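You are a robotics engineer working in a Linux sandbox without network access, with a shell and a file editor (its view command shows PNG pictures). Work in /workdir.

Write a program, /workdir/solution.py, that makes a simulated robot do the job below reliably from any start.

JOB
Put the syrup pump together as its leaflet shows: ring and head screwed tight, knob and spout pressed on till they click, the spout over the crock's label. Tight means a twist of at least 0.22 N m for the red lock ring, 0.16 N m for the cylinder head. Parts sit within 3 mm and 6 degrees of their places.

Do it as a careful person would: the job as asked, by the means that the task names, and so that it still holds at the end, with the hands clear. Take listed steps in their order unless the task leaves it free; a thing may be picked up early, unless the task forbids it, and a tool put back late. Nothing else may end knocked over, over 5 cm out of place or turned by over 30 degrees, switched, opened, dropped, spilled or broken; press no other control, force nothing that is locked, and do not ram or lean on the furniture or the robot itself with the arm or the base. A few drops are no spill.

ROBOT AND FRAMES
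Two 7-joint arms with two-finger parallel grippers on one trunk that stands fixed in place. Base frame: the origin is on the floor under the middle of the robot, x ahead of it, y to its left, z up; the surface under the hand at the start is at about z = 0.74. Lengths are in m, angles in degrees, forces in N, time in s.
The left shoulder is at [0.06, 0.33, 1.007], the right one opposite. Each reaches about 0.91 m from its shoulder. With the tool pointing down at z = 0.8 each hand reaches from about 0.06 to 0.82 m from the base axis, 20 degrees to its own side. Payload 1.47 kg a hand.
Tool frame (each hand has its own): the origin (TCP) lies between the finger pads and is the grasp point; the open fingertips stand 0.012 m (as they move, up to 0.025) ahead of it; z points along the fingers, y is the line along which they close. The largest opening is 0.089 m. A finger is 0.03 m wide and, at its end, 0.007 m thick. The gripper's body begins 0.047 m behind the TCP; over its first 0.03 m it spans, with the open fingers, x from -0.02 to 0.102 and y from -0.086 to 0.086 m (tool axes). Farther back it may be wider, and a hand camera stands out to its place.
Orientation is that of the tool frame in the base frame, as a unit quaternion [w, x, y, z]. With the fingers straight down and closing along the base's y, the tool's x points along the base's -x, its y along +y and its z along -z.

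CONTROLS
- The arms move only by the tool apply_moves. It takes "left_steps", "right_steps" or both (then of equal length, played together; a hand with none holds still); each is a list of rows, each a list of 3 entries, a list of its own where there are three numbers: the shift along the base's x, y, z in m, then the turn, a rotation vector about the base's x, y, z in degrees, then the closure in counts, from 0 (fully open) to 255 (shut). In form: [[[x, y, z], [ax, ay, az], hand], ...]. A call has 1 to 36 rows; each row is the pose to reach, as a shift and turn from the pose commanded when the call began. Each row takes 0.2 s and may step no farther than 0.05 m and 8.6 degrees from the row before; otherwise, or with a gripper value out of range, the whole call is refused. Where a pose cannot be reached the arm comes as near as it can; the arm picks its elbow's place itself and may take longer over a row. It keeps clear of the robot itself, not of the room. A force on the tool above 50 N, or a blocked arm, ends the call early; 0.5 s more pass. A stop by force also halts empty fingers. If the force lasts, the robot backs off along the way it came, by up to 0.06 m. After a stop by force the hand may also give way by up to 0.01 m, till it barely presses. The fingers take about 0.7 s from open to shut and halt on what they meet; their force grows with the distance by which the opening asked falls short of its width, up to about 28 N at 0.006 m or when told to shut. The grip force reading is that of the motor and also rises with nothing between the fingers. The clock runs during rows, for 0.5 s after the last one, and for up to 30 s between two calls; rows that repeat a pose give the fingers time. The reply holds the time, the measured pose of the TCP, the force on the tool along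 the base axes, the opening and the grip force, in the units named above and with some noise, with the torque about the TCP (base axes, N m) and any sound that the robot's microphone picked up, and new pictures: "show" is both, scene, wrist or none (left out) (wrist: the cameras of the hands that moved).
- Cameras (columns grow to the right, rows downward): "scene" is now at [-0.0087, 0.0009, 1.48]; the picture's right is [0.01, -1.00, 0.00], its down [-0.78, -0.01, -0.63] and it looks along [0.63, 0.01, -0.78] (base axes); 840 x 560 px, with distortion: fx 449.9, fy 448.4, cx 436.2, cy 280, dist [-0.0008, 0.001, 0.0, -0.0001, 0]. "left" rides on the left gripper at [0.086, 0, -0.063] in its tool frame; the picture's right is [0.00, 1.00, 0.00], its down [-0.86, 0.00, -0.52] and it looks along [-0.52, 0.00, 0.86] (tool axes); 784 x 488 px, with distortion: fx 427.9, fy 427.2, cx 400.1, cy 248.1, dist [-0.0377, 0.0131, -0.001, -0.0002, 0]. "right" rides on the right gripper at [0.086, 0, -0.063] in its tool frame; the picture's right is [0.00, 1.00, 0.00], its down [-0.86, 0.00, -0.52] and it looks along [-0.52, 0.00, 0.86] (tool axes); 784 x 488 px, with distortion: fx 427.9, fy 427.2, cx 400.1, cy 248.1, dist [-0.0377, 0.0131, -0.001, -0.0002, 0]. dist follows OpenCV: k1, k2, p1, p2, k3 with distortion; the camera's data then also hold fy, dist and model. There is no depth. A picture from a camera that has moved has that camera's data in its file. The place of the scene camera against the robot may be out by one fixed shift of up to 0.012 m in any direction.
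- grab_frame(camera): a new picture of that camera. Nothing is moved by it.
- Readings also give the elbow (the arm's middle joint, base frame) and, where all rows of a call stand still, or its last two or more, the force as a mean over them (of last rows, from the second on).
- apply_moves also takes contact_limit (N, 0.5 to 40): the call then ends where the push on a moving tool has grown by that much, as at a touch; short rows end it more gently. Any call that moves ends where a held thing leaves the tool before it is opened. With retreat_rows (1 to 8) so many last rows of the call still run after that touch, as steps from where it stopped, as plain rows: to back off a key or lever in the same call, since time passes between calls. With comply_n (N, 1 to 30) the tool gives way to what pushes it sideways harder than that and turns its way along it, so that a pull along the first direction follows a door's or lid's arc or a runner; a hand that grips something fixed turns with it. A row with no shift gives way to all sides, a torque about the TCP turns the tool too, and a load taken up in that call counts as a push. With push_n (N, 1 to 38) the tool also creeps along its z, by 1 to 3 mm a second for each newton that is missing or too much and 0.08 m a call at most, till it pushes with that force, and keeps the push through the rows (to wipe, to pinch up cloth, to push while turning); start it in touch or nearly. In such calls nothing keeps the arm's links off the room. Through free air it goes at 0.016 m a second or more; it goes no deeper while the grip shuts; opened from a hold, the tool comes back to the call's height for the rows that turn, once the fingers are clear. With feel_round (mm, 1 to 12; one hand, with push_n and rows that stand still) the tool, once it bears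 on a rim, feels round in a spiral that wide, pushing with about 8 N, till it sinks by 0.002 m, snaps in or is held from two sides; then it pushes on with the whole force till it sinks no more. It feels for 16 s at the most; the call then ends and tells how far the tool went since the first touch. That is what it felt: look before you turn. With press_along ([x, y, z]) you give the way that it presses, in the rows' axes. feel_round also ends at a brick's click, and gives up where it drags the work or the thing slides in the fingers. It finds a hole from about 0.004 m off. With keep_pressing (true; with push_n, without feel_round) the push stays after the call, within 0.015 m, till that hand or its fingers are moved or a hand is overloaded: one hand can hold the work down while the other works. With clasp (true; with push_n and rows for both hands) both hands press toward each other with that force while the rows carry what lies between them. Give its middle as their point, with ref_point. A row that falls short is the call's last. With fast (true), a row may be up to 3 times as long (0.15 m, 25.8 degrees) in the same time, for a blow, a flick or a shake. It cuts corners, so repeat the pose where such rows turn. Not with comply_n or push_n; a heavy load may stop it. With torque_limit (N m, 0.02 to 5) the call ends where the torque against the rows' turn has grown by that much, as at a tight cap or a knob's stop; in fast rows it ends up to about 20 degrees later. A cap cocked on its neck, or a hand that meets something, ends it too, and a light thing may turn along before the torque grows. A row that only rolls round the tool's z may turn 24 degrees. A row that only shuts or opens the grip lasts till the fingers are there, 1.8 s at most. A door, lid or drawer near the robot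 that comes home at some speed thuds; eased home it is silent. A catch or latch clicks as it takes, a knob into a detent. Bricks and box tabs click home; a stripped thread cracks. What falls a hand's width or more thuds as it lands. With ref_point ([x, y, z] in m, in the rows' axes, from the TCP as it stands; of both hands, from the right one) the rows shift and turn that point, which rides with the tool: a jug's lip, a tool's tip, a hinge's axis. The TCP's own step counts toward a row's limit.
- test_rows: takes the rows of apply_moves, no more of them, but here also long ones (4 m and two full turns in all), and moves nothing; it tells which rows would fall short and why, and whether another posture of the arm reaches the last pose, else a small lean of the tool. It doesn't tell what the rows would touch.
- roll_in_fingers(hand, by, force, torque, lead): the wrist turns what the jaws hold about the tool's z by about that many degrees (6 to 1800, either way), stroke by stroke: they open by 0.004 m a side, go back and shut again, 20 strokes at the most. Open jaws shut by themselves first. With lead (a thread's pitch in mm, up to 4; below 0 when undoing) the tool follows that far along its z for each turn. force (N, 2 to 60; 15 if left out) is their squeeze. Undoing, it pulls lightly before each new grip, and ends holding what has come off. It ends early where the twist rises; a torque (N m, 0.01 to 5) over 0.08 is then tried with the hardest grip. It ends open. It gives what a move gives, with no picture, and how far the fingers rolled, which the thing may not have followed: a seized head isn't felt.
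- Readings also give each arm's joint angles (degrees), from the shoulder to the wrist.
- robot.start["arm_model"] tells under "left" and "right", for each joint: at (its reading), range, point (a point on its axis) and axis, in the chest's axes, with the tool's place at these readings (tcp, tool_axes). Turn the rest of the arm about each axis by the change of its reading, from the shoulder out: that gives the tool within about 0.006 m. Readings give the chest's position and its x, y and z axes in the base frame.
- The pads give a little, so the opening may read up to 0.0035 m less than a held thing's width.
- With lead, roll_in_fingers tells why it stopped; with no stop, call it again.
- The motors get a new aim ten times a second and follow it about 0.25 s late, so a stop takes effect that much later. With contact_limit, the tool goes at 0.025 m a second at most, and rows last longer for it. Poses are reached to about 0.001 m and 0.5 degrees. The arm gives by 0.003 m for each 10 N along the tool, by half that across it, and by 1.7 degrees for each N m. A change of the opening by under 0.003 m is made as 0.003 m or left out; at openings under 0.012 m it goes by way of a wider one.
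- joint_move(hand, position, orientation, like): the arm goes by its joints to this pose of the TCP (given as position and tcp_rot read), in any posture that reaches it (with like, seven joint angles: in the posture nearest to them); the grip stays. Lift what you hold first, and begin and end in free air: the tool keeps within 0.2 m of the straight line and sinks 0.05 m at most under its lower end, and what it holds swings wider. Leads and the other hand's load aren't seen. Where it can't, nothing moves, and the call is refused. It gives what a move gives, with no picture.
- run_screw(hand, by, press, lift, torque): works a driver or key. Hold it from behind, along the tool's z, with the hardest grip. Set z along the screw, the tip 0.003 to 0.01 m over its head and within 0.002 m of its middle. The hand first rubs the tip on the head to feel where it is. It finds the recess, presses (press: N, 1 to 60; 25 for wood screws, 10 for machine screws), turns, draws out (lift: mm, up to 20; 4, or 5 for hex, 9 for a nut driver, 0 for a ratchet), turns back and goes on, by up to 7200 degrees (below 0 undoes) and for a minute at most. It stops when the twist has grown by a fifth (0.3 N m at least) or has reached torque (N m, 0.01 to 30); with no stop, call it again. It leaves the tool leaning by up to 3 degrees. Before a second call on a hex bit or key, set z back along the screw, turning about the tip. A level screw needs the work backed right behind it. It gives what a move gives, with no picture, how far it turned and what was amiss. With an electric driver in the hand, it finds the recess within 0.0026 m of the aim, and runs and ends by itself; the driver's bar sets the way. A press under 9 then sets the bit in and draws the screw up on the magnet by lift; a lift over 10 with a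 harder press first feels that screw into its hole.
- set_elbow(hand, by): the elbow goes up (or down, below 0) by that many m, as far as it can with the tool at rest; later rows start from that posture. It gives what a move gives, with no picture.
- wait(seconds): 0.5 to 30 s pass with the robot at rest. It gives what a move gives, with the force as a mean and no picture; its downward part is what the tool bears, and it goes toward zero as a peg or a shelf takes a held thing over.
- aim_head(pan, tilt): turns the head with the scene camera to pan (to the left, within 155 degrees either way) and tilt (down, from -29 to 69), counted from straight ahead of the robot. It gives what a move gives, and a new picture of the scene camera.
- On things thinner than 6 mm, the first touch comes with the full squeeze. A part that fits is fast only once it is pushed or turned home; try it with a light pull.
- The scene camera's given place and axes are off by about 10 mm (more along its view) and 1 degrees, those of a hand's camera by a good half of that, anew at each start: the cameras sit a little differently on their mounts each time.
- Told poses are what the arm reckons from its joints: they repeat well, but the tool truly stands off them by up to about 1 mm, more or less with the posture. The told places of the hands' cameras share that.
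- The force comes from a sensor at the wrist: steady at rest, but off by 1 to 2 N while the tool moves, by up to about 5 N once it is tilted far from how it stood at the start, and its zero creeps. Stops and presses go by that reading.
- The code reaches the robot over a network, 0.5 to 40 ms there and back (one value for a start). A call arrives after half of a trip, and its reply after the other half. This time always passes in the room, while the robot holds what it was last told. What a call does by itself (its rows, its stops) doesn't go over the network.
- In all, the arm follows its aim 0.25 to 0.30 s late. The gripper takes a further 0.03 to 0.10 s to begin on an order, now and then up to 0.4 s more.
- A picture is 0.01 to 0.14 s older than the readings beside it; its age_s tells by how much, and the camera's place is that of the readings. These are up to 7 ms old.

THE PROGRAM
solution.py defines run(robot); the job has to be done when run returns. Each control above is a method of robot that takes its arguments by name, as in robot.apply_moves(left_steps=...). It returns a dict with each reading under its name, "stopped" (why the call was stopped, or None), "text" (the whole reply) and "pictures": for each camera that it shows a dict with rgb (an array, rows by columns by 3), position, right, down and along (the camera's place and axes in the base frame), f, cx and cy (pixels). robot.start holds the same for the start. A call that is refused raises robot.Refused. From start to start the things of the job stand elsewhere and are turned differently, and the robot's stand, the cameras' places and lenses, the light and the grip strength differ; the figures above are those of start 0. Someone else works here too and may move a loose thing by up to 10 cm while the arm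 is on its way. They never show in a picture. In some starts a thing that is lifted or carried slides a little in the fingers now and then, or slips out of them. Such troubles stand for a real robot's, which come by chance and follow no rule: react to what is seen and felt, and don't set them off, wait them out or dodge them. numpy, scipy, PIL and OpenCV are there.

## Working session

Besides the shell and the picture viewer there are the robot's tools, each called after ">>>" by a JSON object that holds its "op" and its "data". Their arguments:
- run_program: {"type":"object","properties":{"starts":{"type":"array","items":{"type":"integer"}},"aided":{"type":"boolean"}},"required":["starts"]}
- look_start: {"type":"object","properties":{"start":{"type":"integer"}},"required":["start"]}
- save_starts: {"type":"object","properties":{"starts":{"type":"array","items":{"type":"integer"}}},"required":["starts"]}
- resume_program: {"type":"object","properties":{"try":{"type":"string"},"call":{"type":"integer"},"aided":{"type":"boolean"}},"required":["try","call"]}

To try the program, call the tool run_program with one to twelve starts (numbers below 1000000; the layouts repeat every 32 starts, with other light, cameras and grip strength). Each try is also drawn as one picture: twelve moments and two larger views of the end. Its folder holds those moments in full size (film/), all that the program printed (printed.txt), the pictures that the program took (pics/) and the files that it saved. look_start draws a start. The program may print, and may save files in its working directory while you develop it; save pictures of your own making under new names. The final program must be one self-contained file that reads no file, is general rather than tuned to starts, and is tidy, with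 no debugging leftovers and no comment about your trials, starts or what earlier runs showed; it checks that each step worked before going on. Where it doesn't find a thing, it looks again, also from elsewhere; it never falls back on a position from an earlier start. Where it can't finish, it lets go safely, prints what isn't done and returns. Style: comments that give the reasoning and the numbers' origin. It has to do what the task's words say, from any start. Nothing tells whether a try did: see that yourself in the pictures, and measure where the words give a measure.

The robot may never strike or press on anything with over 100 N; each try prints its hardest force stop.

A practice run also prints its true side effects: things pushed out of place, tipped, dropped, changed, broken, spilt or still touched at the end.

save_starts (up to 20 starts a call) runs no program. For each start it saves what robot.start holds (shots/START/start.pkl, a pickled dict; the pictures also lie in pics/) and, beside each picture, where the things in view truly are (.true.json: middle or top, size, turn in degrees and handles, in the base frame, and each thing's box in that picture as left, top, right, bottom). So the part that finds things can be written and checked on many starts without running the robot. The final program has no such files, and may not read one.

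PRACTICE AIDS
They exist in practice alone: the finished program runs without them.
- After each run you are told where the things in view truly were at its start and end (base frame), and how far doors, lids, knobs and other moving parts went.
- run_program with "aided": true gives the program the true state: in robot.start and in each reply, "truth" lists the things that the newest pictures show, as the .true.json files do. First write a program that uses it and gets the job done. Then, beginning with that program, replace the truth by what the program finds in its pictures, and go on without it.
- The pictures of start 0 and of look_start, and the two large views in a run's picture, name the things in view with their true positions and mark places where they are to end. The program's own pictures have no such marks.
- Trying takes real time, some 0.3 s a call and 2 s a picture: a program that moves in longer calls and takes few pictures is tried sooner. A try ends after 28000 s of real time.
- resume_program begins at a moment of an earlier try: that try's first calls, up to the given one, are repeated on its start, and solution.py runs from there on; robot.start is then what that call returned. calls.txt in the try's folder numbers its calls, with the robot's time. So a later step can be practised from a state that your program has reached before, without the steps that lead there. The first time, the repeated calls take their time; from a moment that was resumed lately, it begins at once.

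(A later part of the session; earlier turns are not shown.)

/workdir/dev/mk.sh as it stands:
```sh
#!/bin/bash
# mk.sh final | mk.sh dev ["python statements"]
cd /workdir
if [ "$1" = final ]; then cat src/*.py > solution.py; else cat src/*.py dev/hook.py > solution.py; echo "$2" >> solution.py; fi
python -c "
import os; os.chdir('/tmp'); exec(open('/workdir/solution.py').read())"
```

>>> {"op": "run_program", "data": {"starts": [400,401,402,403,404,405,406,407,408,409,410,411]}}

```text
start 400: the program ran to its end; ended at 1775 s after 988 calls; force stops 0; side effects: none; picture: runs/064_start400/film.png
truly, at the start (base frame, m): syrup crock middle [0.517, -0.048, 0.79], turned -78.0 degrees; pump body middle [0.543, 0.091, 0.804], turned -83.0 degrees; crock cover middle [0.531, 0.253, 0.748], turned -91.0 degrees; large valve ball middle [0.345, -0.076, 0.749], turned 14.0 degrees; small valve ball middle [0.691, -0.28, 0.746], turned -104.0 degrees; pump spring middle [0.587, -0.225, 0.783], turned 5.0 degrees; plunger middle [0.4, -0.314, 0.795], turned -156.0 degrees; portion collar middle [0.349, -0.182, 0.746], turned 10.0 degrees; portion collar middle [0.641, -0.245, 0.754], turned 168.0 degrees; red lock ring middle [0.371, 0.288, 0.746], turned -134.0 degrees; cylinder head middle [0.364, 0.026, 0.748], turned 126.0 degrees; pump knob middle [0.567, -0.151, 0.761], turned 1.0 degrees; pump spout middle [0.661, -0.342, 0.752], turned -46.0 degrees; black roller middle [0.575, -0.405, 0.765], turned -90.0 degrees; drying board middle [0.515, -0.23, 0.754], turned -90.0 degrees; crumb pan middle [0.4, -0.5, 0.749], turned -90.0 degrees
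truly, at the end (base frame, m): syrup crock middle [0.518, -0.048, 0.79], turned -78.0 degrees; pump body middle [0.518, -0.048, 0.81], turned -78.0 degrees; crock cover middle [0.518, -0.048, 0.848], turned -78.0 degrees; small valve ball middle [0.47, -0.057, 0.859], turned 86.0 degrees; plunger middle [0.558, -0.039, 0.887], turned 25.0 degrees; portion collar middle [0.558, -0.04, 0.886], turned 134.0 degrees; portion collar middle [0.558, -0.039, 0.898], turned -77.0 degrees; red lock ring middle [0.557, -0.039, 0.849], turned 98.0 degrees; cylinder head middle [0.557, -0.039, 0.872], turned -171.0 degrees; pump knob middle [0.558, -0.039, 0.937], turned 162.0 degrees; pump spout middle [0.437, -0.065, 0.885], turned -78.0 degrees; black thumb nut middle [0.515, 0.612, 0.822], turned -90.0 degrees; crumb pan middle [0.4, -0.5, 0.749], turned -90.0 degrees; brass thumb nut middle [0.38, -0.642, 0.748], turned -90.0 degrees; brass thumb nut middle [0.38, -0.704, 0.748], turned -90.0 degrees; waffle baker lid middle [0.529, 0.72, 0.84], turned -90.0 degrees
spout: it slipped out of the fingers
spout: the fingers came down on something
spout: the fingers came down on something
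spout: the fingers came down on something
spout: the fingers came down on something
The pump is together.

start 401: the program ran to its end; ended at 1583 s after 921 calls; force stops 0; side effects: none; picture: runs/064_start401/film.png
truly, at the start (base frame, m): syrup crock middle [0.497, 0.113, 0.79], turned -88.0 degrees; pump body middle [0.605, 0.244, 0.804], turned -96.0 degrees; crock cover middle [0.612, 0.413, 0.748], turned -77.0 degrees; large valve ball middle [0.376, 0.14, 0.749], turned 1.0 degrees; small valve ball middle [0.416, -0.006, 0.746], turned -76.0 degrees; pump spring middle [0.636, 0.121, 0.775], turned -61.0 degrees; plunger middle [0.671, -0.16, 0.795], turned -74.0 degrees; portion collar middle [0.695, 0.076, 0.746], turned 93.0 degrees; portion collar middle [0.621, -0.109, 0.754], turned -2.0 degrees; red lock ring middle [0.423, 0.241, 0.746], turned 67.0 degrees; cylinder head middle [0.455, 0.346, 0.748], turned 170.0 degrees; pump knob middle [0.404, -0.083, 0.753], turned -138.0 degrees; pump spout middle [0.49, -0.216, 0.758], turned -53.0 degrees; crumb pan middle [0.45, -0.35, 0.749], turned -90.0 degrees; black roller middle [0.625, -0.255, 0.765], turned -90.0 degrees; drying board middle [0.602, -0.098, 0.754], turned -84.0 degrees
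truly, at the end (base frame, m): syrup crock middle [0.502, 0.113, 0.79], turned -88.0 degrees; pump body middle [0.502, 0.113, 0.81], turned -89.0 degrees; crock cover middle [0.502, 0.113, 0.848], turned -89.0 degrees; plunger middle [0.543, 0.113, 0.887], turned -122.0 degrees; portion collar middle [0.542, 0.114, 0.886], turned -100.0 degrees; portion collar middle [0.542, 0.114, 0.898], turned -68.0 degrees; red lock ring middle [0.542, 0.113, 0.849], turned 97.0 degrees; cylinder head middle [0.542, 0.113, 0.872], turned -32.0 degrees; pump knob middle [0.543, 0.113, 0.937], turned -101.0 degrees; pump spout middle [0.42, 0.112, 0.885], turned -89.0 degrees; brass thumb nut middle [0.43, -0.492, 0.748], turned -90.0 degrees; brass thumb nut middle [0.43, -0.554, 0.748], turned -90.0 degrees; green nozzle cap middle [0.43, -0.616, 0.75], turned -90.0 degrees; batter nozzle middle [0.43, -0.685, 0.769], turned -90.0 degrees; crumb pan middle [0.45, -0.35, 0.749], turned -90.0 degrees; nozzle holder middle [0.43, -0.685, 0.753], turned -90.0 degrees
pump body: it stuck 6 mm short of its seat
spout: the fingers came down on something
spout: the arm didn't get there
The pump is together.

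start 402: the program ran to its end; ended at 1517 s after 868 calls; force stops 0; side effects: none; picture: runs/064_start402/film.png
truly, at the start (base frame, m): syrup crock middle [0.567, 0.072, 0.79], turned -94.0 degrees; pump body middle [0.648, 0.205, 0.804], turned -91.0 degrees; crock cover middle [0.664, 0.347, 0.748], turned -85.0 degrees; large valve ball middle [0.454, 0.177, 0.749], turned -38.0 degrees; small valve ball middle [0.596, -0.087, 0.754], turned -121.0 degrees; pump spring middle [0.723, -0.266, 0.754], turned -173.0 degrees; plunger middle [0.562, -0.002, 0.79], turned 167.0 degrees; portion collar middle [0.468, -0.241, 0.75], turned 132.0 degrees; red lock ring middle [0.393, 0.086, 0.746], turned -42.0 degrees; cylinder head middle [0.503, 0.265, 0.748], turned -102.0 degrees; pump knob middle [0.388, -0.017, 0.753], turned 39.0 degrees; pump spout middle [0.562, -0.19, 0.775], turned -87.0 degrees; drying board middle [0.582, -0.124, 0.754], turned -87.0 degrees
truly, at the end (base frame, m): syrup crock middle [0.565, 0.072, 0.79], turned -95.0 degrees; pump body middle [0.566, 0.073, 0.81], turned -95.0 degrees; crock cover middle [0.565, 0.073, 0.848], turned -94.0 degrees; plunger middle [0.606, 0.068, 0.887], turned 172.0 degrees; portion collar middle [0.606, 0.069, 0.898], turned -141.0 degrees; portion collar middle [0.606, 0.069, 0.886], turned 157.0 degrees; red lock ring middle [0.606, 0.069, 0.849], turned 92.0 degrees; cylinder head middle [0.606, 0.069, 0.872], turned 141.0 degrees; pump knob middle [0.606, 0.068, 0.937], turned -44.0 degrees; pump spout middle [0.484, 0.081, 0.885], turned -96.0 degrees; brass thumb nut middle [0.43, -0.542, 0.748], turned -90.0 degrees; brass thumb nut middle [0.43, -0.604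, 0.748], turned -90.0 degrees; crumb pan middle [0.45, -0.4, 0.749], turned -90.0 degrees; green nozzle cap middle [0.43, -0.666, 0.75], turned -90.0 degrees; batter nozzle middle [0.43, -0.735, 0.769], turned -90.0 degrees; black thumb nut middle [0.565, 0.712, 0.822], turned -90.0 degrees
spring: the fingers came down on something
plunger: its place couldn't be made out
collar: it slipped out of the fingers
The pump is together.

start 403: the program ran to its end; ended at 1150 s after 775 calls; force stops 0; side effects: none; picture: runs/064_start403/film.png
truly, at the start (base frame, m): syrup crock middle [0.586, 0.122, 0.79], turned -88.0 degrees; pump body middle [0.645, 0.256, 0.804], turned -88.0 degrees; crock cover middle [0.509, 0.396, 0.748], turned -82.0 degrees; large valve ball middle [0.721, 0.031, 0.749], turned -51.0 degrees; small valve ball middle [0.605, -0.082, 0.754], turned -31.0 degrees; pump spring middle [0.395, 0.074, 0.775], turned 108.0 degrees; plunger middle [0.55, -0.048, 0.795], turned -19.0 degrees; portion collar middle [0.452, 0.057, 0.746], turned 126.0 degrees; portion collar middle [0.696, -0.042, 0.754], turned 5.0 degrees; red lock ring middle [0.431, 0.164, 0.746], turned 89.0 degrees; cylinder head middle [0.462, 0.281, 0.748], turned -173.0 degrees; pump knob middle [0.626, -0.179, 0.761], turned -11.0 degrees; pump spout middle [0.541, -0.145, 0.775], turned -90.0 degrees; crumb pan middle [0.45, -0.35, 0.749], turned -90.0 degrees; drying board middle [0.565, -0.08, 0.754], turned -90.0 degrees
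truly, at the end (base frame, m): syrup crock middle [0.588, 0.121, 0.79], turned -88.0 degrees; pump body middle [0.587, 0.122, 0.81], turned -88.0 degrees; crock cover middle [0.587, 0.121, 0.848], turned -88.0 degrees; plunger middle [0.628, 0.123, 0.887], turned 36.0 degrees; portion collar middle [0.627, 0.123, 0.898], turned 158.0 degrees; portion collar middle [0.628, 0.123, 0.886], turned 109.0 degrees; red lock ring middle [0.627, 0.123, 0.849], turned 146.0 degrees; cylinder head middle [0.627, 0.123, 0.872], turned -72.0 degrees; pump knob middle [0.628, 0.123, 0.937], turned 25.0 degrees; pump spout middle [0.505, 0.119, 0.885], turned -88.0 degrees; brass thumb nut middle [0.43, -0.492, 0.748], turned -90.0 degrees; brass thumb nut middle [0.43, -0.554, 0.748], turned -90.0 degrees; green nozzle cap middle [0.43, -0.616, 0.75], turned -90.0 degrees; batter nozzle middle [0.43, -0.685, 0.769], turned -90.0 degrees; crumb pan middle [0.45, -0.35, 0.749], turned -90.0 degrees; nozzle holder middle [0.43, -0.685, 0.753], turned -90.0 degrees
The pump is together.

start 404: the program ran to its end; ended at 1313 s after 824 calls; force stops 0; side effects: none; picture: runs/064_start404/film.png
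truly, at the start (base frame, m): syrup crock middle [0.635, -0.039, 0.79], turned 89.0 degrees; pump body middle [0.69, 0.087, 0.804], turned -103.0 degrees; crock cover middle [0.639, 0.262, 0.748], turned -101.0 degrees; large valve ball middle [0.521, -0.226, 0.757], turned 108.0 degrees; small valve ball middle [0.644, -0.248, 0.754], turned 90.0 degrees; pump spring middle [0.781, -0.251, 0.783], turned -106.0 degrees; plunger middle [0.433, -0.187, 0.75], turned -73.0 degrees; portion collar middle [0.523, 0.08, 0.746], turned 105.0 degrees; portion collar middle [0.715, -0.162, 0.754], turned -149.0 degrees; red lock ring middle [0.463, -0.041, 0.746], turned 50.0 degrees; cylinder head middle [0.461, 0.196, 0.748], turned -78.0 degrees; pump knob middle [0.473, -0.369, 0.753], turned 85.0 degrees; pump spout middle [0.453, -0.291, 0.752], turned -84.0 degrees; black roller middle [0.675, -0.405, 0.765], turned -90.0 degrees; red roller middle [0.675, -0.467, 0.765], turned -90.0 degrees; drying board middle [0.654, -0.218, 0.754], turned -86.0 degrees
truly, at the end (base frame, m): syrup crock middle [0.558, -0.033, 0.79], turned 111.0 degrees; pump body middle [0.558, -0.033, 0.81], turned 111.0 degrees; crock cover middle [0.559, -0.032, 0.848], turned 112.0 degrees; small valve ball middle [0.606, -0.014, 0.859], turned 41.0 degrees; plunger middle [0.521, -0.047, 0.887], turned 101.0 degrees; portion collar middle [0.521, -0.047, 0.898], turned 65.0 degrees; portion collar middle [0.521, -0.047, 0.886], turned -80.0 degrees; red lock ring middle [0.521, -0.047, 0.849], turned 72.0 degrees; cylinder head middle [0.521, -0.047, 0.872], turned 70.0 degrees; pump knob middle [0.521, -0.047, 0.937], turned 175.0 degrees; pump spout middle [0.635, -0.003, 0.885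], turned 111.0 degrees; crumb pan middle [0.5, -0.5, 0.749], turned -90.0 degrees; brass thumb nut middle [0.48, -0.642, 0.748], turned -90.0 degrees; black thumb nut middle [0.615, 0.612, 0.822], turned -90.0 degrees; brass thumb nut middle [0.48, -0.704, 0.748], turned -90.0 degrees
The pump is together.

start 405: the program ran to its end; ended at 1361 s after 913 calls; force stops 0; side effects: none; picture: runs/064_start405/film.png
truly, at the start (base frame, m): syrup crock middle [0.56, 0.094, 0.79], turned -93.0 degrees; pump body middle [0.608, 0.252, 0.804], turned -84.0 degrees; crock cover middle [0.568, 0.419, 0.748], turned 97.0 degrees; large valve ball middle [0.496, -0.004, 0.757], turned 131.0 degrees; small valve ball middle [0.487, -0.058, 0.754], turned -12.0 degrees; pump spring middle [0.403, -0.176, 0.783], turned 75.0 degrees; plunger middle [0.348, 0.058, 0.787], turned 72.0 degrees; portion collar middle [0.696, -0.154, 0.746], turned 86.0 degrees; portion collar middle [0.581, -0.095, 0.754], turned -85.0 degrees; red lock ring middle [0.355, 0.258, 0.746], turned 166.0 degrees; cylinder head middle [0.411, 0.122, 0.748], turned 164.0 degrees; pump knob middle [0.692, 0.147, 0.753], turned 180.0 degrees; pump spout middle [0.491, -0.145, 0.775], turned -90.0 degrees; drying board middle [0.515, -0.08, 0.754], turned -90.0 degrees; black roller middle [0.575, -0.255, 0.765], turned -90.0 degrees; red roller middle [0.575, -0.317, 0.765], turned -90.0 degrees
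truly, at the end (base frame, m): syrup crock middle [0.564, 0.094, 0.79], turned -93.0 degrees; pump body middle [0.564, 0.094, 0.81], turned -93.0 degrees; crock cover middle [0.564, 0.094, 0.848], turned -94.0 degrees; plunger middle [0.604, 0.092, 0.887], turned -1.0 degrees; portion collar middle [0.605, 0.092, 0.898], turned 141.0 degrees; portion collar middle [0.605, 0.092, 0.886], turned -167.0 degrees; red lock ring middle [0.604, 0.092, 0.849], turned 115.0 degrees; cylinder head middle [0.604, 0.092, 0.872], turned -173.0 degrees; pump knob middle [0.604, 0.092, 0.937], turned 165.0 degrees; pump spout middle [0.482, 0.1, 0.885], turned -94.0 degrees; brass thumb nut middle [0.38, -0.492, 0.748], turned -90.0 degrees; brass thumb nut middle [0.38, -0.554, 0.748], turned -90.0 degrees; green nozzle cap middle [0.38, -0.616, 0.75], turned -90.0 degrees; batter nozzle middle [0.38, -0.685, 0.769], turned -90.0 degrees; crumb pan middle [0.4, -0.35, 0.749], turned -90.0 degrees; nozzle holder middle [0.38, -0.685, 0.753], turned -90.0 degrees
pump body: it stuck 6 mm short of its seat
cover: it slipped out of the fingers
The pump is together.

start 406: the program ran to its end; ended at 1292 s after 830 calls; force stops 0; side effects: none; picture: runs/064_start406/film.png
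truly, at the start (base frame, m): syrup crock middle [0.631, 0.092, 0.79], turned -91.0 degrees; pump body middle [0.725, 0.229, 0.804], turned 84.0 degrees; crock cover middle [0.678, 0.422, 0.748], turned -100.0 degrees; large valve ball middle [0.739, -0.084, 0.757], turned -103.0 degrees; small valve ball middle [0.87, -0.117, 0.746], turned 123.0 degrees; pump spring middle [0.791, 0.132, 0.775], turned -121.0 degrees; plunger middle [0.498, -0.091, 0.787], turned 151.0 degrees; portion collar middle [0.603, 0.25, 0.746], turned -141.0 degrees; portion collar middle [0.606, -0.085, 0.754], turned 24.0 degrees; red lock ring middle [0.514, 0.448, 0.746], turned -166.0 degrees; cylinder head middle [0.498, 0.162, 0.748], turned 161.0 degrees; pump knob middle [0.627, -0.158, 0.761], turned -92.0 degrees; pump spout middle [0.482, 0.053, 0.752], turned 33.0 degrees; drying board middle [0.665, -0.08, 0.754], turned -90.0 degrees
truly, at the end (base frame, m): syrup crock middle [0.63, 0.202, 0.79], turned -96.0 degrees; pump body middle [0.631, 0.201, 0.81], turned -96.0 degrees; crock cover middle [0.631, 0.201, 0.848], turned -96.0 degrees; plunger middle [0.671, 0.197, 0.887], turned -72.0 degrees; portion collar middle [0.671, 0.197, 0.898], turned 166.0 degrees; portion collar middle [0.671, 0.198, 0.886], turned -11.0 degrees; red lock ring middle [0.671, 0.197, 0.849], turned -66.0 degrees; cylinder head middle [0.671, 0.197, 0.872], turned -104.0 degrees; pump knob middle [0.671, 0.197, 0.937], turned -105.0 degrees; pump spout middle [0.549, 0.21, 0.885], turned -96.0 degrees; brass thumb nut middle [0.53, -0.492, 0.748], turned -90.0 degrees; brass thumb nut middle [0.53, -0.554, 0.748], turned -90.0 degrees; green nozzle cap middle [0.53, -0.616, 0.75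], turned -90.0 degrees; batter nozzle middle [0.53, -0.685, 0.769], turned -90.0 degrees; crumb pan middle [0.55, -0.35, 0.749], turned -90.0 degrees; nozzle holder middle [0.53, -0.685, 0.753], turned -90.0 degrees
The pump is together.

start 407: the program ran to its end; ended at 1481 s after 854 calls; force stops 0; side effects: none; picture: runs/064_start407/film.png
truly, at the start (base frame, m): syrup crock middle [0.492, 0.12, 0.79], turned 102.0 degrees; pump body middle [0.492, 0.255, 0.804], turned -86.0 degrees; crock cover middle [0.523, 0.4, 0.748], turned -82.0 degrees; large valve ball middle [0.652, 0.001, 0.749], turned -6.0 degrees; small valve ball middle [0.355, 0.293, 0.746], turned 147.0 degrees; pump spring middle [0.303, -0.067, 0.775], turned -140.0 degrees; plunger middle [0.323, 0.082, 0.787], turned -175.0 degrees; portion collar middle [0.332, 0.002, 0.754], turned -10.0 degrees; red lock ring middle [0.306, 0.161, 0.746], turned 104.0 degrees; cylinder head middle [0.378, 0.363, 0.748], turned -9.0 degrees; pump knob middle [0.504, -0.175, 0.761], turned 2.0 degrees; pump spout middle [0.695, -0.157, 0.752], turned 81.0 degrees; drying board middle [0.465, -0.08, 0.754], turned -90.0 degrees; black roller middle [0.525, -0.255, 0.765], turned -90.0 degrees; red roller middle [0.525, -0.317, 0.765], turned -90.0 degrees; crumb pan middle [0.35, -0.35, 0.749], turned -90.0 degrees
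truly, at the end (base frame, m): syrup crock middle [0.491, 0.118, 0.79], turned 102.0 degrees; pump body middle [0.489, 0.118, 0.81], turned 103.0 degrees; crock cover middle [0.49, 0.117, 0.848], turned 103.0 degrees; plunger middle [0.45, 0.109, 0.887], turned 121.0 degrees; portion collar middle [0.45, 0.108, 0.898], turned 104.0 degrees; portion collar middle [0.45, 0.108, 0.886], turned 70.0 degrees; red lock ring middle [0.45, 0.109, 0.849], turned 153.0 degrees; cylinder head middle [0.45, 0.109, 0.872], turned -25.0 degrees; pump knob middle [0.45, 0.109, 0.937], turned -72.0 degrees; pump spout middle [0.57, 0.136, 0.885], turned 103.0 degrees; brass thumb nut middle [0.33, -0.492, 0.748], turned -90.0 degrees; brass thumb nut middle [0.33, -0.554, 0.748], turned -90.0 degrees; green nozzle cap middle [0.33, -0.616, 0.75], turned -90.0 degrees; batter nozzle middle [0.33, -0.685, 0.769], turned -90.0 degrees; roller frame middle [0.475, -0.61, 0.806], turned -90.0 degrees; crumb pan middle [0.35, -0.35, 0.749], turned -90.0 degrees
spout: it slipped out of the fingers
The pump is together.

start 408: the program ran to its end; ended at 1288 s after 825 calls; force stops 0; side effects: none; picture: runs/064_start408/film.png
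truly, at the start (base frame, m): syrup crock middle [0.57, 0.16, 0.79], turned -90.0 degrees; pump body middle [0.579, 0.291, 0.804], turned -93.0 degrees; crock cover middle [0.655, 0.456, 0.748], turned 72.0 degrees; large valve ball middle [0.416, 0.138, 0.749], turned 139.0 degrees; small valve ball middle [0.429, 0.272, 0.746], turned 46.0 degrees; pump spring middle [0.43, 0.202, 0.775], turned 164.0 degrees; plunger middle [0.674, -0.136, 0.795], turned -159.0 degrees; portion collar middle [0.423, 0.319, 0.746], turned 90.0 degrees; portion collar middle [0.392, 0.034, 0.746], turned 22.0 degrees; red lock ring middle [0.739, 0.268, 0.746], turned 177.0 degrees; cylinder head middle [0.399, 0.399, 0.748], turned -111.0 degrees; pump knob middle [0.552, -0.079, 0.761], turned 2.0 degrees; pump spout middle [0.721, 0.054, 0.752], turned 44.0 degrees; drying board middle [0.563, -0.04, 0.754], turned -92.0 degrees; black roller middle [0.625, -0.205, 0.765], turned -90.0 degrees; crumb pan middle [0.45, -0.3, 0.749], turned -90.0 degrees
truly, at the end (base frame, m): syrup crock middle [0.571, 0.159, 0.79], turned -90.0 degrees; pump body middle [0.571, 0.16, 0.81], turned -90.0 degrees; crock cover middle [0.57, 0.159, 0.848], turned -90.0 degrees; plunger middle [0.611, 0.159, 0.887], turned -51.0 degrees; portion collar middle [0.611, 0.159, 0.898], turned -21.0 degrees; portion collar middle [0.611, 0.159, 0.886], turned 116.0 degrees; red lock ring middle [0.611, 0.159, 0.849], turned -133.0 degrees; cylinder head middle [0.611, 0.159, 0.872], turned 31.0 degrees; pump knob middle [0.611, 0.159, 0.937], turned -64.0 degrees; pump spout middle [0.489, 0.16, 0.885], turned -90.0 degrees; brass thumb nut middle [0.43, -0.504, 0.748], turned -90.0 degrees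; green nozzle cap middle [0.43, -0.566, 0.75], turned -90.0 degrees; brass thumb nut middle [0.43, -0.442, 0.748], turned -90.0 degrees; batter nozzle middle [0.43, -0.635, 0.769], turned -90.0 degrees; nozzle holder middle [0.43, -0.635, 0.753], turned -90.0 degrees; roller frame middle [0.575, -0.56, 0.806], turned -90.0 degrees
The pump is together.

start 409: the program ran to its end; ended at 1182 s after 769 calls; force stops 0; side effects: none; picture: runs/064_start409/film.png
truly, at the start (base frame, m): syrup crock middle [0.622, 0.059, 0.79], turned -100.0 degrees; pump body middle [0.644, 0.2, 0.804], turned -91.0 degrees; crock cover middle [0.714, 0.352, 0.748], turned -107.0 degrees; large valve ball middle [0.728, -0.247, 0.749], turned 21.0 degrees; pump spring middle [0.74, -0.089, 0.783], turned 56.0 degrees; plunger middle [0.664, -0.075, 0.795], turned 80.0 degrees; portion collar middle [0.526, -0.109, 0.754], turned -14.0 degrees; portion collar middle [0.892, -0.117, 0.746], turned 95.0 degrees; red lock ring middle [0.479, 0.138, 0.746], turned 105.0 degrees; cylinder head middle [0.464, 0.264, 0.748], turned 158.0 degrees; pump knob middle [0.486, 0.023, 0.753], turned -121.0 degrees; pump spout middle [0.591, -0.195, 0.775], turned -90.0 degrees; crumb pan middle [0.5, -0.4, 0.749], turned -90.0 degrees; drying board middle [0.615, -0.13, 0.754], turned -90.0 degrees; black roller middle [0.675, -0.305, 0.765], turned -90.0 degrees
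truly, at the end (base frame, m): syrup crock middle [0.621, 0.059, 0.79], turned -100.0 degrees; pump body middle [0.62, 0.058, 0.81], turned -101.0 degrees; crock cover middle [0.621, 0.058, 0.848], turned -101.0 degrees; small valve ball middle [0.572, 0.068, 0.859], turned -105.0 degrees; plunger middle [0.659, 0.05, 0.887], turned -12.0 degrees; portion collar middle [0.659, 0.05, 0.898], turned -25.0 degrees; portion collar middle [0.66, 0.051, 0.886], turned 112.0 degrees; red lock ring middle [0.659, 0.05, 0.849], turned 112.0 degrees; cylinder head middle [0.659, 0.05, 0.872], turned 172.0 degrees; pump knob middle [0.659, 0.05, 0.937], turned -101.0 degrees; pump spout middle [0.539, 0.074, 0.885], turned -101.0 degrees; brass thumb nut middle [0.48, -0.542, 0.748], turned -90.0 degrees; brass thumb nut middle [0.48, -0.604, 0.748], turned -90.0 degrees; crumb pan middle [0.5, -0.4, 0.749], turned -90.0 degrees; green nozzle cap middle [0.48, -0.666, 0.75], turned -90.0 degrees; batter nozzle middle [0.48, -0.735, 0.769], turned -90.0 degrees
cover: it slipped out of the fingers
The pump is together.

start 410: the program ran to its end; ended at 1314 s after 816 calls; force stops 0; side effects: none; picture: runs/064_start410/film.png
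truly, at the start (base frame, m): syrup crock middle [0.61, 0.05, 0.79], turned -98.0 degrees; pump body middle [0.685, 0.192, 0.804], turned 77.0 degrees; crock cover middle [0.542, 0.327, 0.748], turned -87.0 degrees; large valve ball middle [0.492, -0.009, 0.749], turned -16.0 degrees; small valve ball middle [0.723, -0.046, 0.754], turned -148.0 degrees; pump spring middle [0.445, -0.144, 0.775], turned -162.0 degrees; plunger middle [0.708, -0.216, 0.795], turned 32.0 degrees; portion collar middle [0.65, -0.194, 0.754], turned -60.0 degrees; portion collar middle [0.702, -0.143, 0.754], turned -42.0 degrees; red lock ring middle [0.511, 0.174, 0.746], turned 176.0 degrees; cylinder head middle [0.469, 0.08, 0.748], turned -107.0 degrees; pump knob middle [0.526, -0.268, 0.753], turned -1.0 degrees; pump spout middle [0.428, -0.035, 0.752], turned -4.0 degrees; drying board middle [0.615, -0.13, 0.754], turned -90.0 degrees; crumb pan middle [0.5, -0.4, 0.749], turned -90.0 degrees; black roller middle [0.675, -0.305, 0.765], turned -90.0 degrees
truly, at the end (base frame, m): syrup crock middle [0.61, 0.049, 0.79], turned -98.0 degrees; pump body middle [0.61, 0.05, 0.81], turned -98.0 degrees; crock cover middle [0.611, 0.05, 0.848], turned -98.0 degrees; small valve ball middle [0.56, 0.057, 0.859], turned -144.0 degrees; portion collar middle [0.651, 0.045, 0.898], turned -36.0 degrees; portion collar middle [0.651, 0.045, 0.886], turned -96.0 degrees; red lock ring middle [0.65, 0.045, 0.849], turned -174.0 degrees; cylinder head middle [0.65, 0.045, 0.872], turned 142.0 degrees; pump knob middle [0.65, 0.045, 0.937], turned -65.0 degrees; pump spout middle [0.529, 0.062, 0.885], turned -99.0 degrees; brass thumb nut middle [0.48, -0.542, 0.748], turned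 -90.0 degrees; brass thumb nut middle [0.48, -0.604, 0.748], turned -90.0 degrees; crumb pan middle [0.5, -0.4, 0.749], turned -90.0 degrees; green nozzle cap middle [0.48, -0.666, 0.75], turned -90.0 degrees; batter nozzle middle [0.48, -0.735, 0.769], turned -90.0 degrees; nozzle holder middle [0.48, -0.735, 0.753], turned -90.0 degrees
pump body: it stuck 5 mm short of its seat
The pump is together.

start 411: the program ran to its end; ended at 2967 s after 1836 calls; force stops 0; side effects: none; picture: runs/064_start411/film.png
truly, at the start (base frame, m): syrup crock middle [0.694, -0.036, 0.79], turned -98.0 degrees; pump body middle [0.63, 0.095, 0.804], turned -93.0 degrees; crock cover middle [0.693, 0.225, 0.748], turned -93.0 degrees; large valve ball middle [0.561, -0.097, 0.749], turned 162.0 degrees; small valve ball middle [0.489, -0.066, 0.746], turned -169.0 degrees; pump spring middle [0.64, -0.368, 0.774], turned -88.0 degrees; plunger middle [0.634, -0.17, 0.795], turned -124.0 degrees; portion collar middle [0.546, -0.021, 0.746], turned 142.0 degrees; portion collar middle [0.431, -0.127, 0.746], turned -112.0 degrees; red lock ring middle [0.482, 0.113, 0.746], turned 135.0 degrees; cylinder head middle [0.509, 0.278, 0.748], turned 64.0 degrees; pump knob middle [0.613, -0.239, 0.761], turned 115.0 degrees; pump spout middle [0.591, -0.295, 0.775], turned -90.0 degrees; drying board middle [0.615, -0.23, 0.754], turned -90.0 degrees; crumb pan middle [0.5, -0.5, 0.749], turned -90.0 degrees; black roller middle [0.675, -0.406, 0.765], turned -90.0 degrees
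truly, at the end (base frame, m): syrup crock middle [0.668, 0.03, 0.79], turned -121.0 degrees; pump body middle [0.668, 0.03, 0.81], turned -122.0 degrees; crock cover middle [0.667, 0.03, 0.848], turned -123.0 degrees; plunger middle [0.701, 0.009, 0.887], turned -12.0 degrees; portion collar middle [0.701, 0.009, 0.886], turned 167.0 degrees; portion collar middle [0.701, 0.009, 0.898], turned -53.0 degrees; red lock ring middle [0.701, 0.009, 0.849], turned -138.0 degrees; cylinder head middle [0.701, 0.009, 0.872], turned -9.0 degrees; pump knob middle [0.701, 0.009, 0.937], turned -136.0 degrees; pump spout middle [0.598, 0.074, 0.885], turned -121.0 degrees; crumb pan middle [0.5, -0.5, 0.749], turned -90.0 degrees; brass thumb nut middle [0.48, -0.642, 0.748], turned -90.0 degrees; black thumb nut middle [0.615, 0.612, 0.822], turned -90.0 degrees; brass thumb nut middle [0.48, -0.704, 0.748], turned -90.0 degrees
pump body: it was felt to go on and lies nowhere else, but can't be made out
cover: the crock isn't to be seen
cover: the crock isn't to be seen
cover: the crock isn't to be seen
cover: it slipped out of the fingers
cover: the crock isn't to be seen
cover: the crock isn't to be seen
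The pump is together.
```

View /workdir/runs/064_start411/film.png

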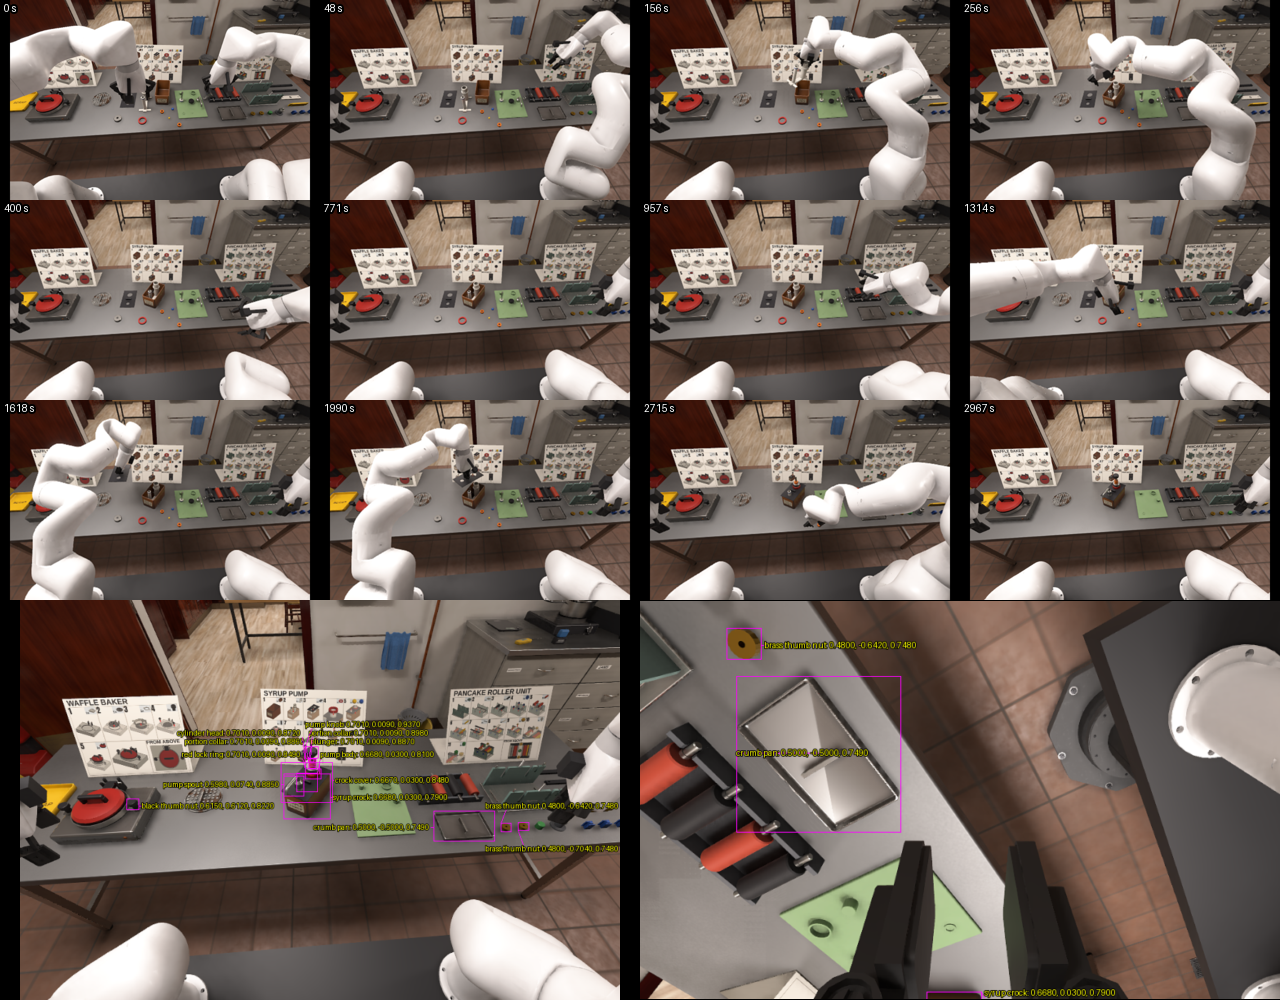

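```bash
cd /workdir && ls runs/064_start411; ls runs/064_start411/pics | grep png | wc -l; ls runs/064_start411/pics | grep png | head -50 | tr '\n' ' '; sed -n 50,56p runs/064_start411/calls.txt | cut -c1-200; cat dev/pics.py
```

```text
calls.txt
film
film.png
pics
printed.txt
solution.py
435
000_left.png 000_right.png 000_scene.png 006_left.png 011_left.png 016_left.png 021_left.png 025_left.png 030_left.png 037_right.png 042_right.png 047_right.png 051_right.png 056_right.png 061_right.png 066_right.png 072_right.png 076_right.png 080_right.png 089_right.png 093_right.png 097_right.png 1001_left.png 1004_left.png 1008_left.png 1016_left.png 1019_left.png 1032_left.png 1035_left.png 1038_left.png 1041_left.png 1044_left.png 1047_left.png 1050_left.png 1053_left.png 1056_left.png 1060_right.png 1063_right.png 1066_right.png 1069_right.png 1072_right.png 1076_right.png 1079_right.png 1082_right.png 1085_right.png 1089_left.png 1092_left.png 1095_left.png 1098_left.png 1101_left.png 50 66.0 s grab_frame
51 98.3 s joint_move
52 100.0 s apply_moves
53 101.0 s wait
54 101.0 s grab_frame
55 103.1 s apply_moves
56 105.2 s joint_move
"""pics.py run first last [scale] [cols]: the hand pictures between two log call numbers -> dev/a.png"""
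import sys,glob,cv2,numpy as np,pickle
sys.path.insert(0,'/workdir/dev'); import replay
G=replay.load(sys.argv[1]); a,b=int(sys.argv[2]),int(sys.argv[3]); sc=float(sys.argv[4]) if len(sys.argv)>4 else .6; cols=int(sys.argv[5]) if len(sys.argv)>5 else 3
n=int(open('/workdir/runs/%s/log.txt'%sys.argv[1]).readline().split()[0]); ims=[]
for k,kw,r in G['H'].old[1:]:
    if isinstance(r,str): continue
    n+=1
    if k=='grab_frame' and a<=n<=b:
        im=cv2.resize(cv2.imread(r['pictures'][kw['camera']]['file']),None,fx=sc,fy=sc,interpolation=cv2.INTER_AREA); cv2.putText(im,str(n),(4,16),0,.5,(0,255,255)); ims.append(im)
cols=min(cols,len(ims)); ims+=[ims[0]*0]*(-len(ims)%cols)
cv2.imwrite('/workdir/dev/a.png',np.vstack([np.hstack(ims[i:i+cols]) for i in range(0,len(ims),cols)]))
```

```bash
cd /workdir && python - <<'E'
import glob,cv2,numpy as np
fs=sorted(glob.glob('runs/064_start411/pics/*.png'),key=lambda f:int(f.split('/')[-1].split('_')[0]))
fs=[f for f in fs if 60<int(f.split('/')[-1].split('_')[0])][:30]
ims=[]
for f in fs:
    im=cv2.resize(cv2.imread(f),None,fx=.4,fy=.4,interpolation=cv2.INTER_AREA); cv2.putText(im,f.split('/')[-1][:-4],(4,16),0,.5,(0,255,255)); ims.append(im)
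cv2.imwrite('dev/a.png',np.vstack([np.hstack(ims[i:i+5]) for i in range(0,30,5)]))
E
dev/mk.sh dev "H.stop='cover'"
```

```text
(no output)
```

View /workdir/dev/a.png

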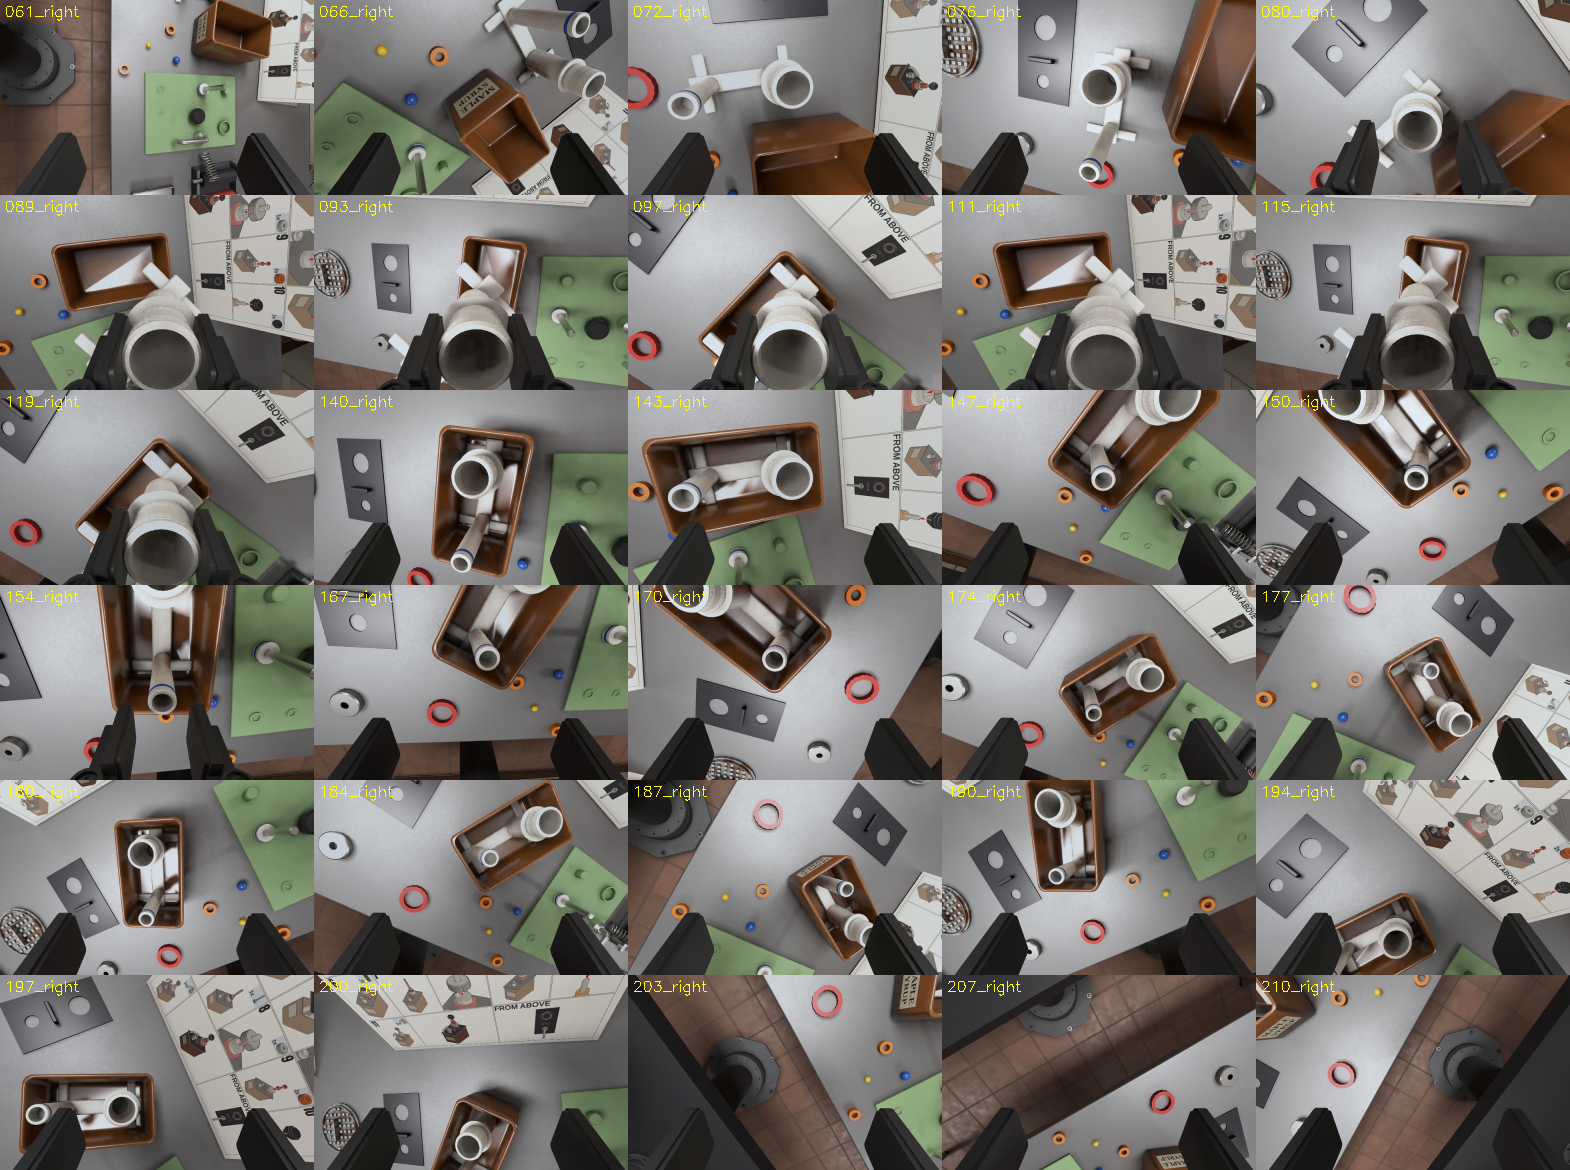

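```bash
cd /workdir && dev/mk.sh dev "H.stop='lock ring'
_sf=Job.search_for
def _sf2(j,*a):
    if H.n>230: raise Ended
    return _sf(j,*a)
Job.search_for=_sf2
_lf=Arm.look_from
def _lf2(a,*b):
    if H.n>230: raise Ended
    return _lf(a,*b)
Arm.look_from=_lf2"
```

```text
(no output)
```

>>> {"op": "run_program", "data": {"starts": [411,410], "aided": true}}

```text
start 411: the program ran to its end; ended at 473 s after 293 calls; force stops 0; side effects: none; picture: runs/065_start411/film.png
truly, at the start (base frame, m): syrup crock middle [0.694, -0.036, 0.79], turned -98.0 degrees; pump body middle [0.63, 0.095, 0.804], turned -93.0 degrees; crock cover middle [0.693, 0.225, 0.748], turned -93.0 degrees; large valve ball middle [0.561, -0.097, 0.749], turned 162.0 degrees; small valve ball middle [0.489, -0.066, 0.746], turned -169.0 degrees; pump spring middle [0.64, -0.368, 0.774], turned -88.0 degrees; plunger middle [0.634, -0.17, 0.795], turned -124.0 degrees; portion collar middle [0.546, -0.021, 0.746], turned 142.0 degrees; portion collar middle [0.431, -0.127, 0.746], turned -112.0 degrees; red lock ring middle [0.482, 0.113, 0.746], turned 135.0 degrees; cylinder head middle [0.509, 0.278, 0.748], turned 64.0 degrees; pump knob middle [0.613, -0.239, 0.761], turned 115.0 degrees; pump spout middle [0.591, -0.295, 0.775], turned -90.0 degrees; drying board middle [0.615, -0.23, 0.754], turned -90.0 degrees; crumb pan middle [0.5, -0.5, 0.749], turned -90.0 degrees; black roller middle [0.675, -0.406, 0.765], turned -90.0 degrees
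truly, at the end (base frame, m): syrup crock middle [0.665, 0.03, 0.79], turned -121.0 degrees; pump body middle [0.664, 0.03, 0.81], turned -123.0 degrees; crock cover middle [0.664, 0.03, 0.848], turned -123.0 degrees; large valve ball middle [0.561, -0.097, 0.749], turned 162.0 degrees; small valve ball middle [0.489, -0.066, 0.746], turned -169.0 degrees; pump spring middle [0.64, -0.368, 0.774], turned -88.0 degrees; plunger middle [0.634, -0.17, 0.795], turned -124.0 degrees; portion collar middle [0.546, -0.021, 0.746], turned 142.0 degrees; portion collar middle [0.431, -0.127, 0.746], turned -112.0 degrees; red lock ring middle [0.482, 0.113, 0.746], turned 135.0 degrees; cylinder head middle [0.509, 0.278, 0.748], turned 64.0 degrees; pump knob middle [0.613, -0.239, 0.761], turned 115.0 degrees; pump spout middle [0.591, -0.295, 0.775], turned -90.0 degrees; syrup pump leaflet middle [0.956, -0.003, 0.873], turned -97.0 degrees; drying board middle [0.615, -0.23, 0.754], turned -90.0 degrees; crumb pan middle [0.5, -0.5, 0.749], turned -90.0 degrees

start 410: the program ran to its end; ended at 297 s after 180 calls; force stops 0; side effects: none; picture: runs/065_start410/film.png
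truly, at the start (base frame, m): syrup crock middle [0.61, 0.05, 0.79], turned -98.0 degrees; pump body middle [0.685, 0.192, 0.804], turned 77.0 degrees; crock cover middle [0.542, 0.327, 0.748], turned -87.0 degrees; large valve ball middle [0.492, -0.009, 0.749], turned -16.0 degrees; small valve ball middle [0.723, -0.046, 0.754], turned -148.0 degrees; pump spring middle [0.445, -0.144, 0.775], turned -162.0 degrees; plunger middle [0.708, -0.216, 0.795], turned 32.0 degrees; portion collar middle [0.65, -0.194, 0.754], turned -60.0 degrees; portion collar middle [0.702, -0.143, 0.754], turned -42.0 degrees; red lock ring middle [0.511, 0.174, 0.746], turned 176.0 degrees; cylinder head middle [0.469, 0.08, 0.748], turned -107.0 degrees; pump knob middle [0.526, -0.268, 0.753], turned -1.0 degrees; pump spout middle [0.428, -0.035, 0.752], turned -4.0 degrees; drying board middle [0.615, -0.13, 0.754], turned -90.0 degrees; crumb pan middle [0.5, -0.4, 0.749], turned -90.0 degrees; black roller middle [0.675, -0.305, 0.765], turned -90.0 degrees
truly, at the end (base frame, m): syrup crock middle [0.61, 0.05, 0.79], turned -98.0 degrees; pump body middle [0.61, 0.049, 0.81], turned -98.0 degrees; crock cover middle [0.611, 0.049, 0.848], turned -98.0 degrees; large valve ball middle [0.492, -0.009, 0.749], turned -16.0 degrees; small valve ball middle [0.723, -0.046, 0.754], turned -148.0 degrees; pump spring middle [0.445, -0.144, 0.775], turned -162.0 degrees; plunger middle [0.708, -0.216, 0.795], turned 32.0 degrees; portion collar middle [0.65, -0.194, 0.754], turned -60.0 degrees; portion collar middle [0.702, -0.143, 0.754], turned -42.0 degrees; red lock ring middle [0.511, 0.174, 0.746], turned 176.0 degrees; cylinder head middle [0.469, 0.08, 0.748],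 turned -107.0 degrees; pump knob middle [0.526, -0.268, 0.753], turned -1.0 degrees; pump spout middle [0.428, -0.035, 0.752], turned -4.0 degrees; drying board middle [0.615, -0.13, 0.754], turned -90.0 degrees; syrup pump leaflet middle [0.936, 0.162, 0.873], turned -89.0 degrees; brass thumb nut middle [0.48, -0.542, 0.748], turned -90.0 degrees
cover: it slipped out of the fingers
```

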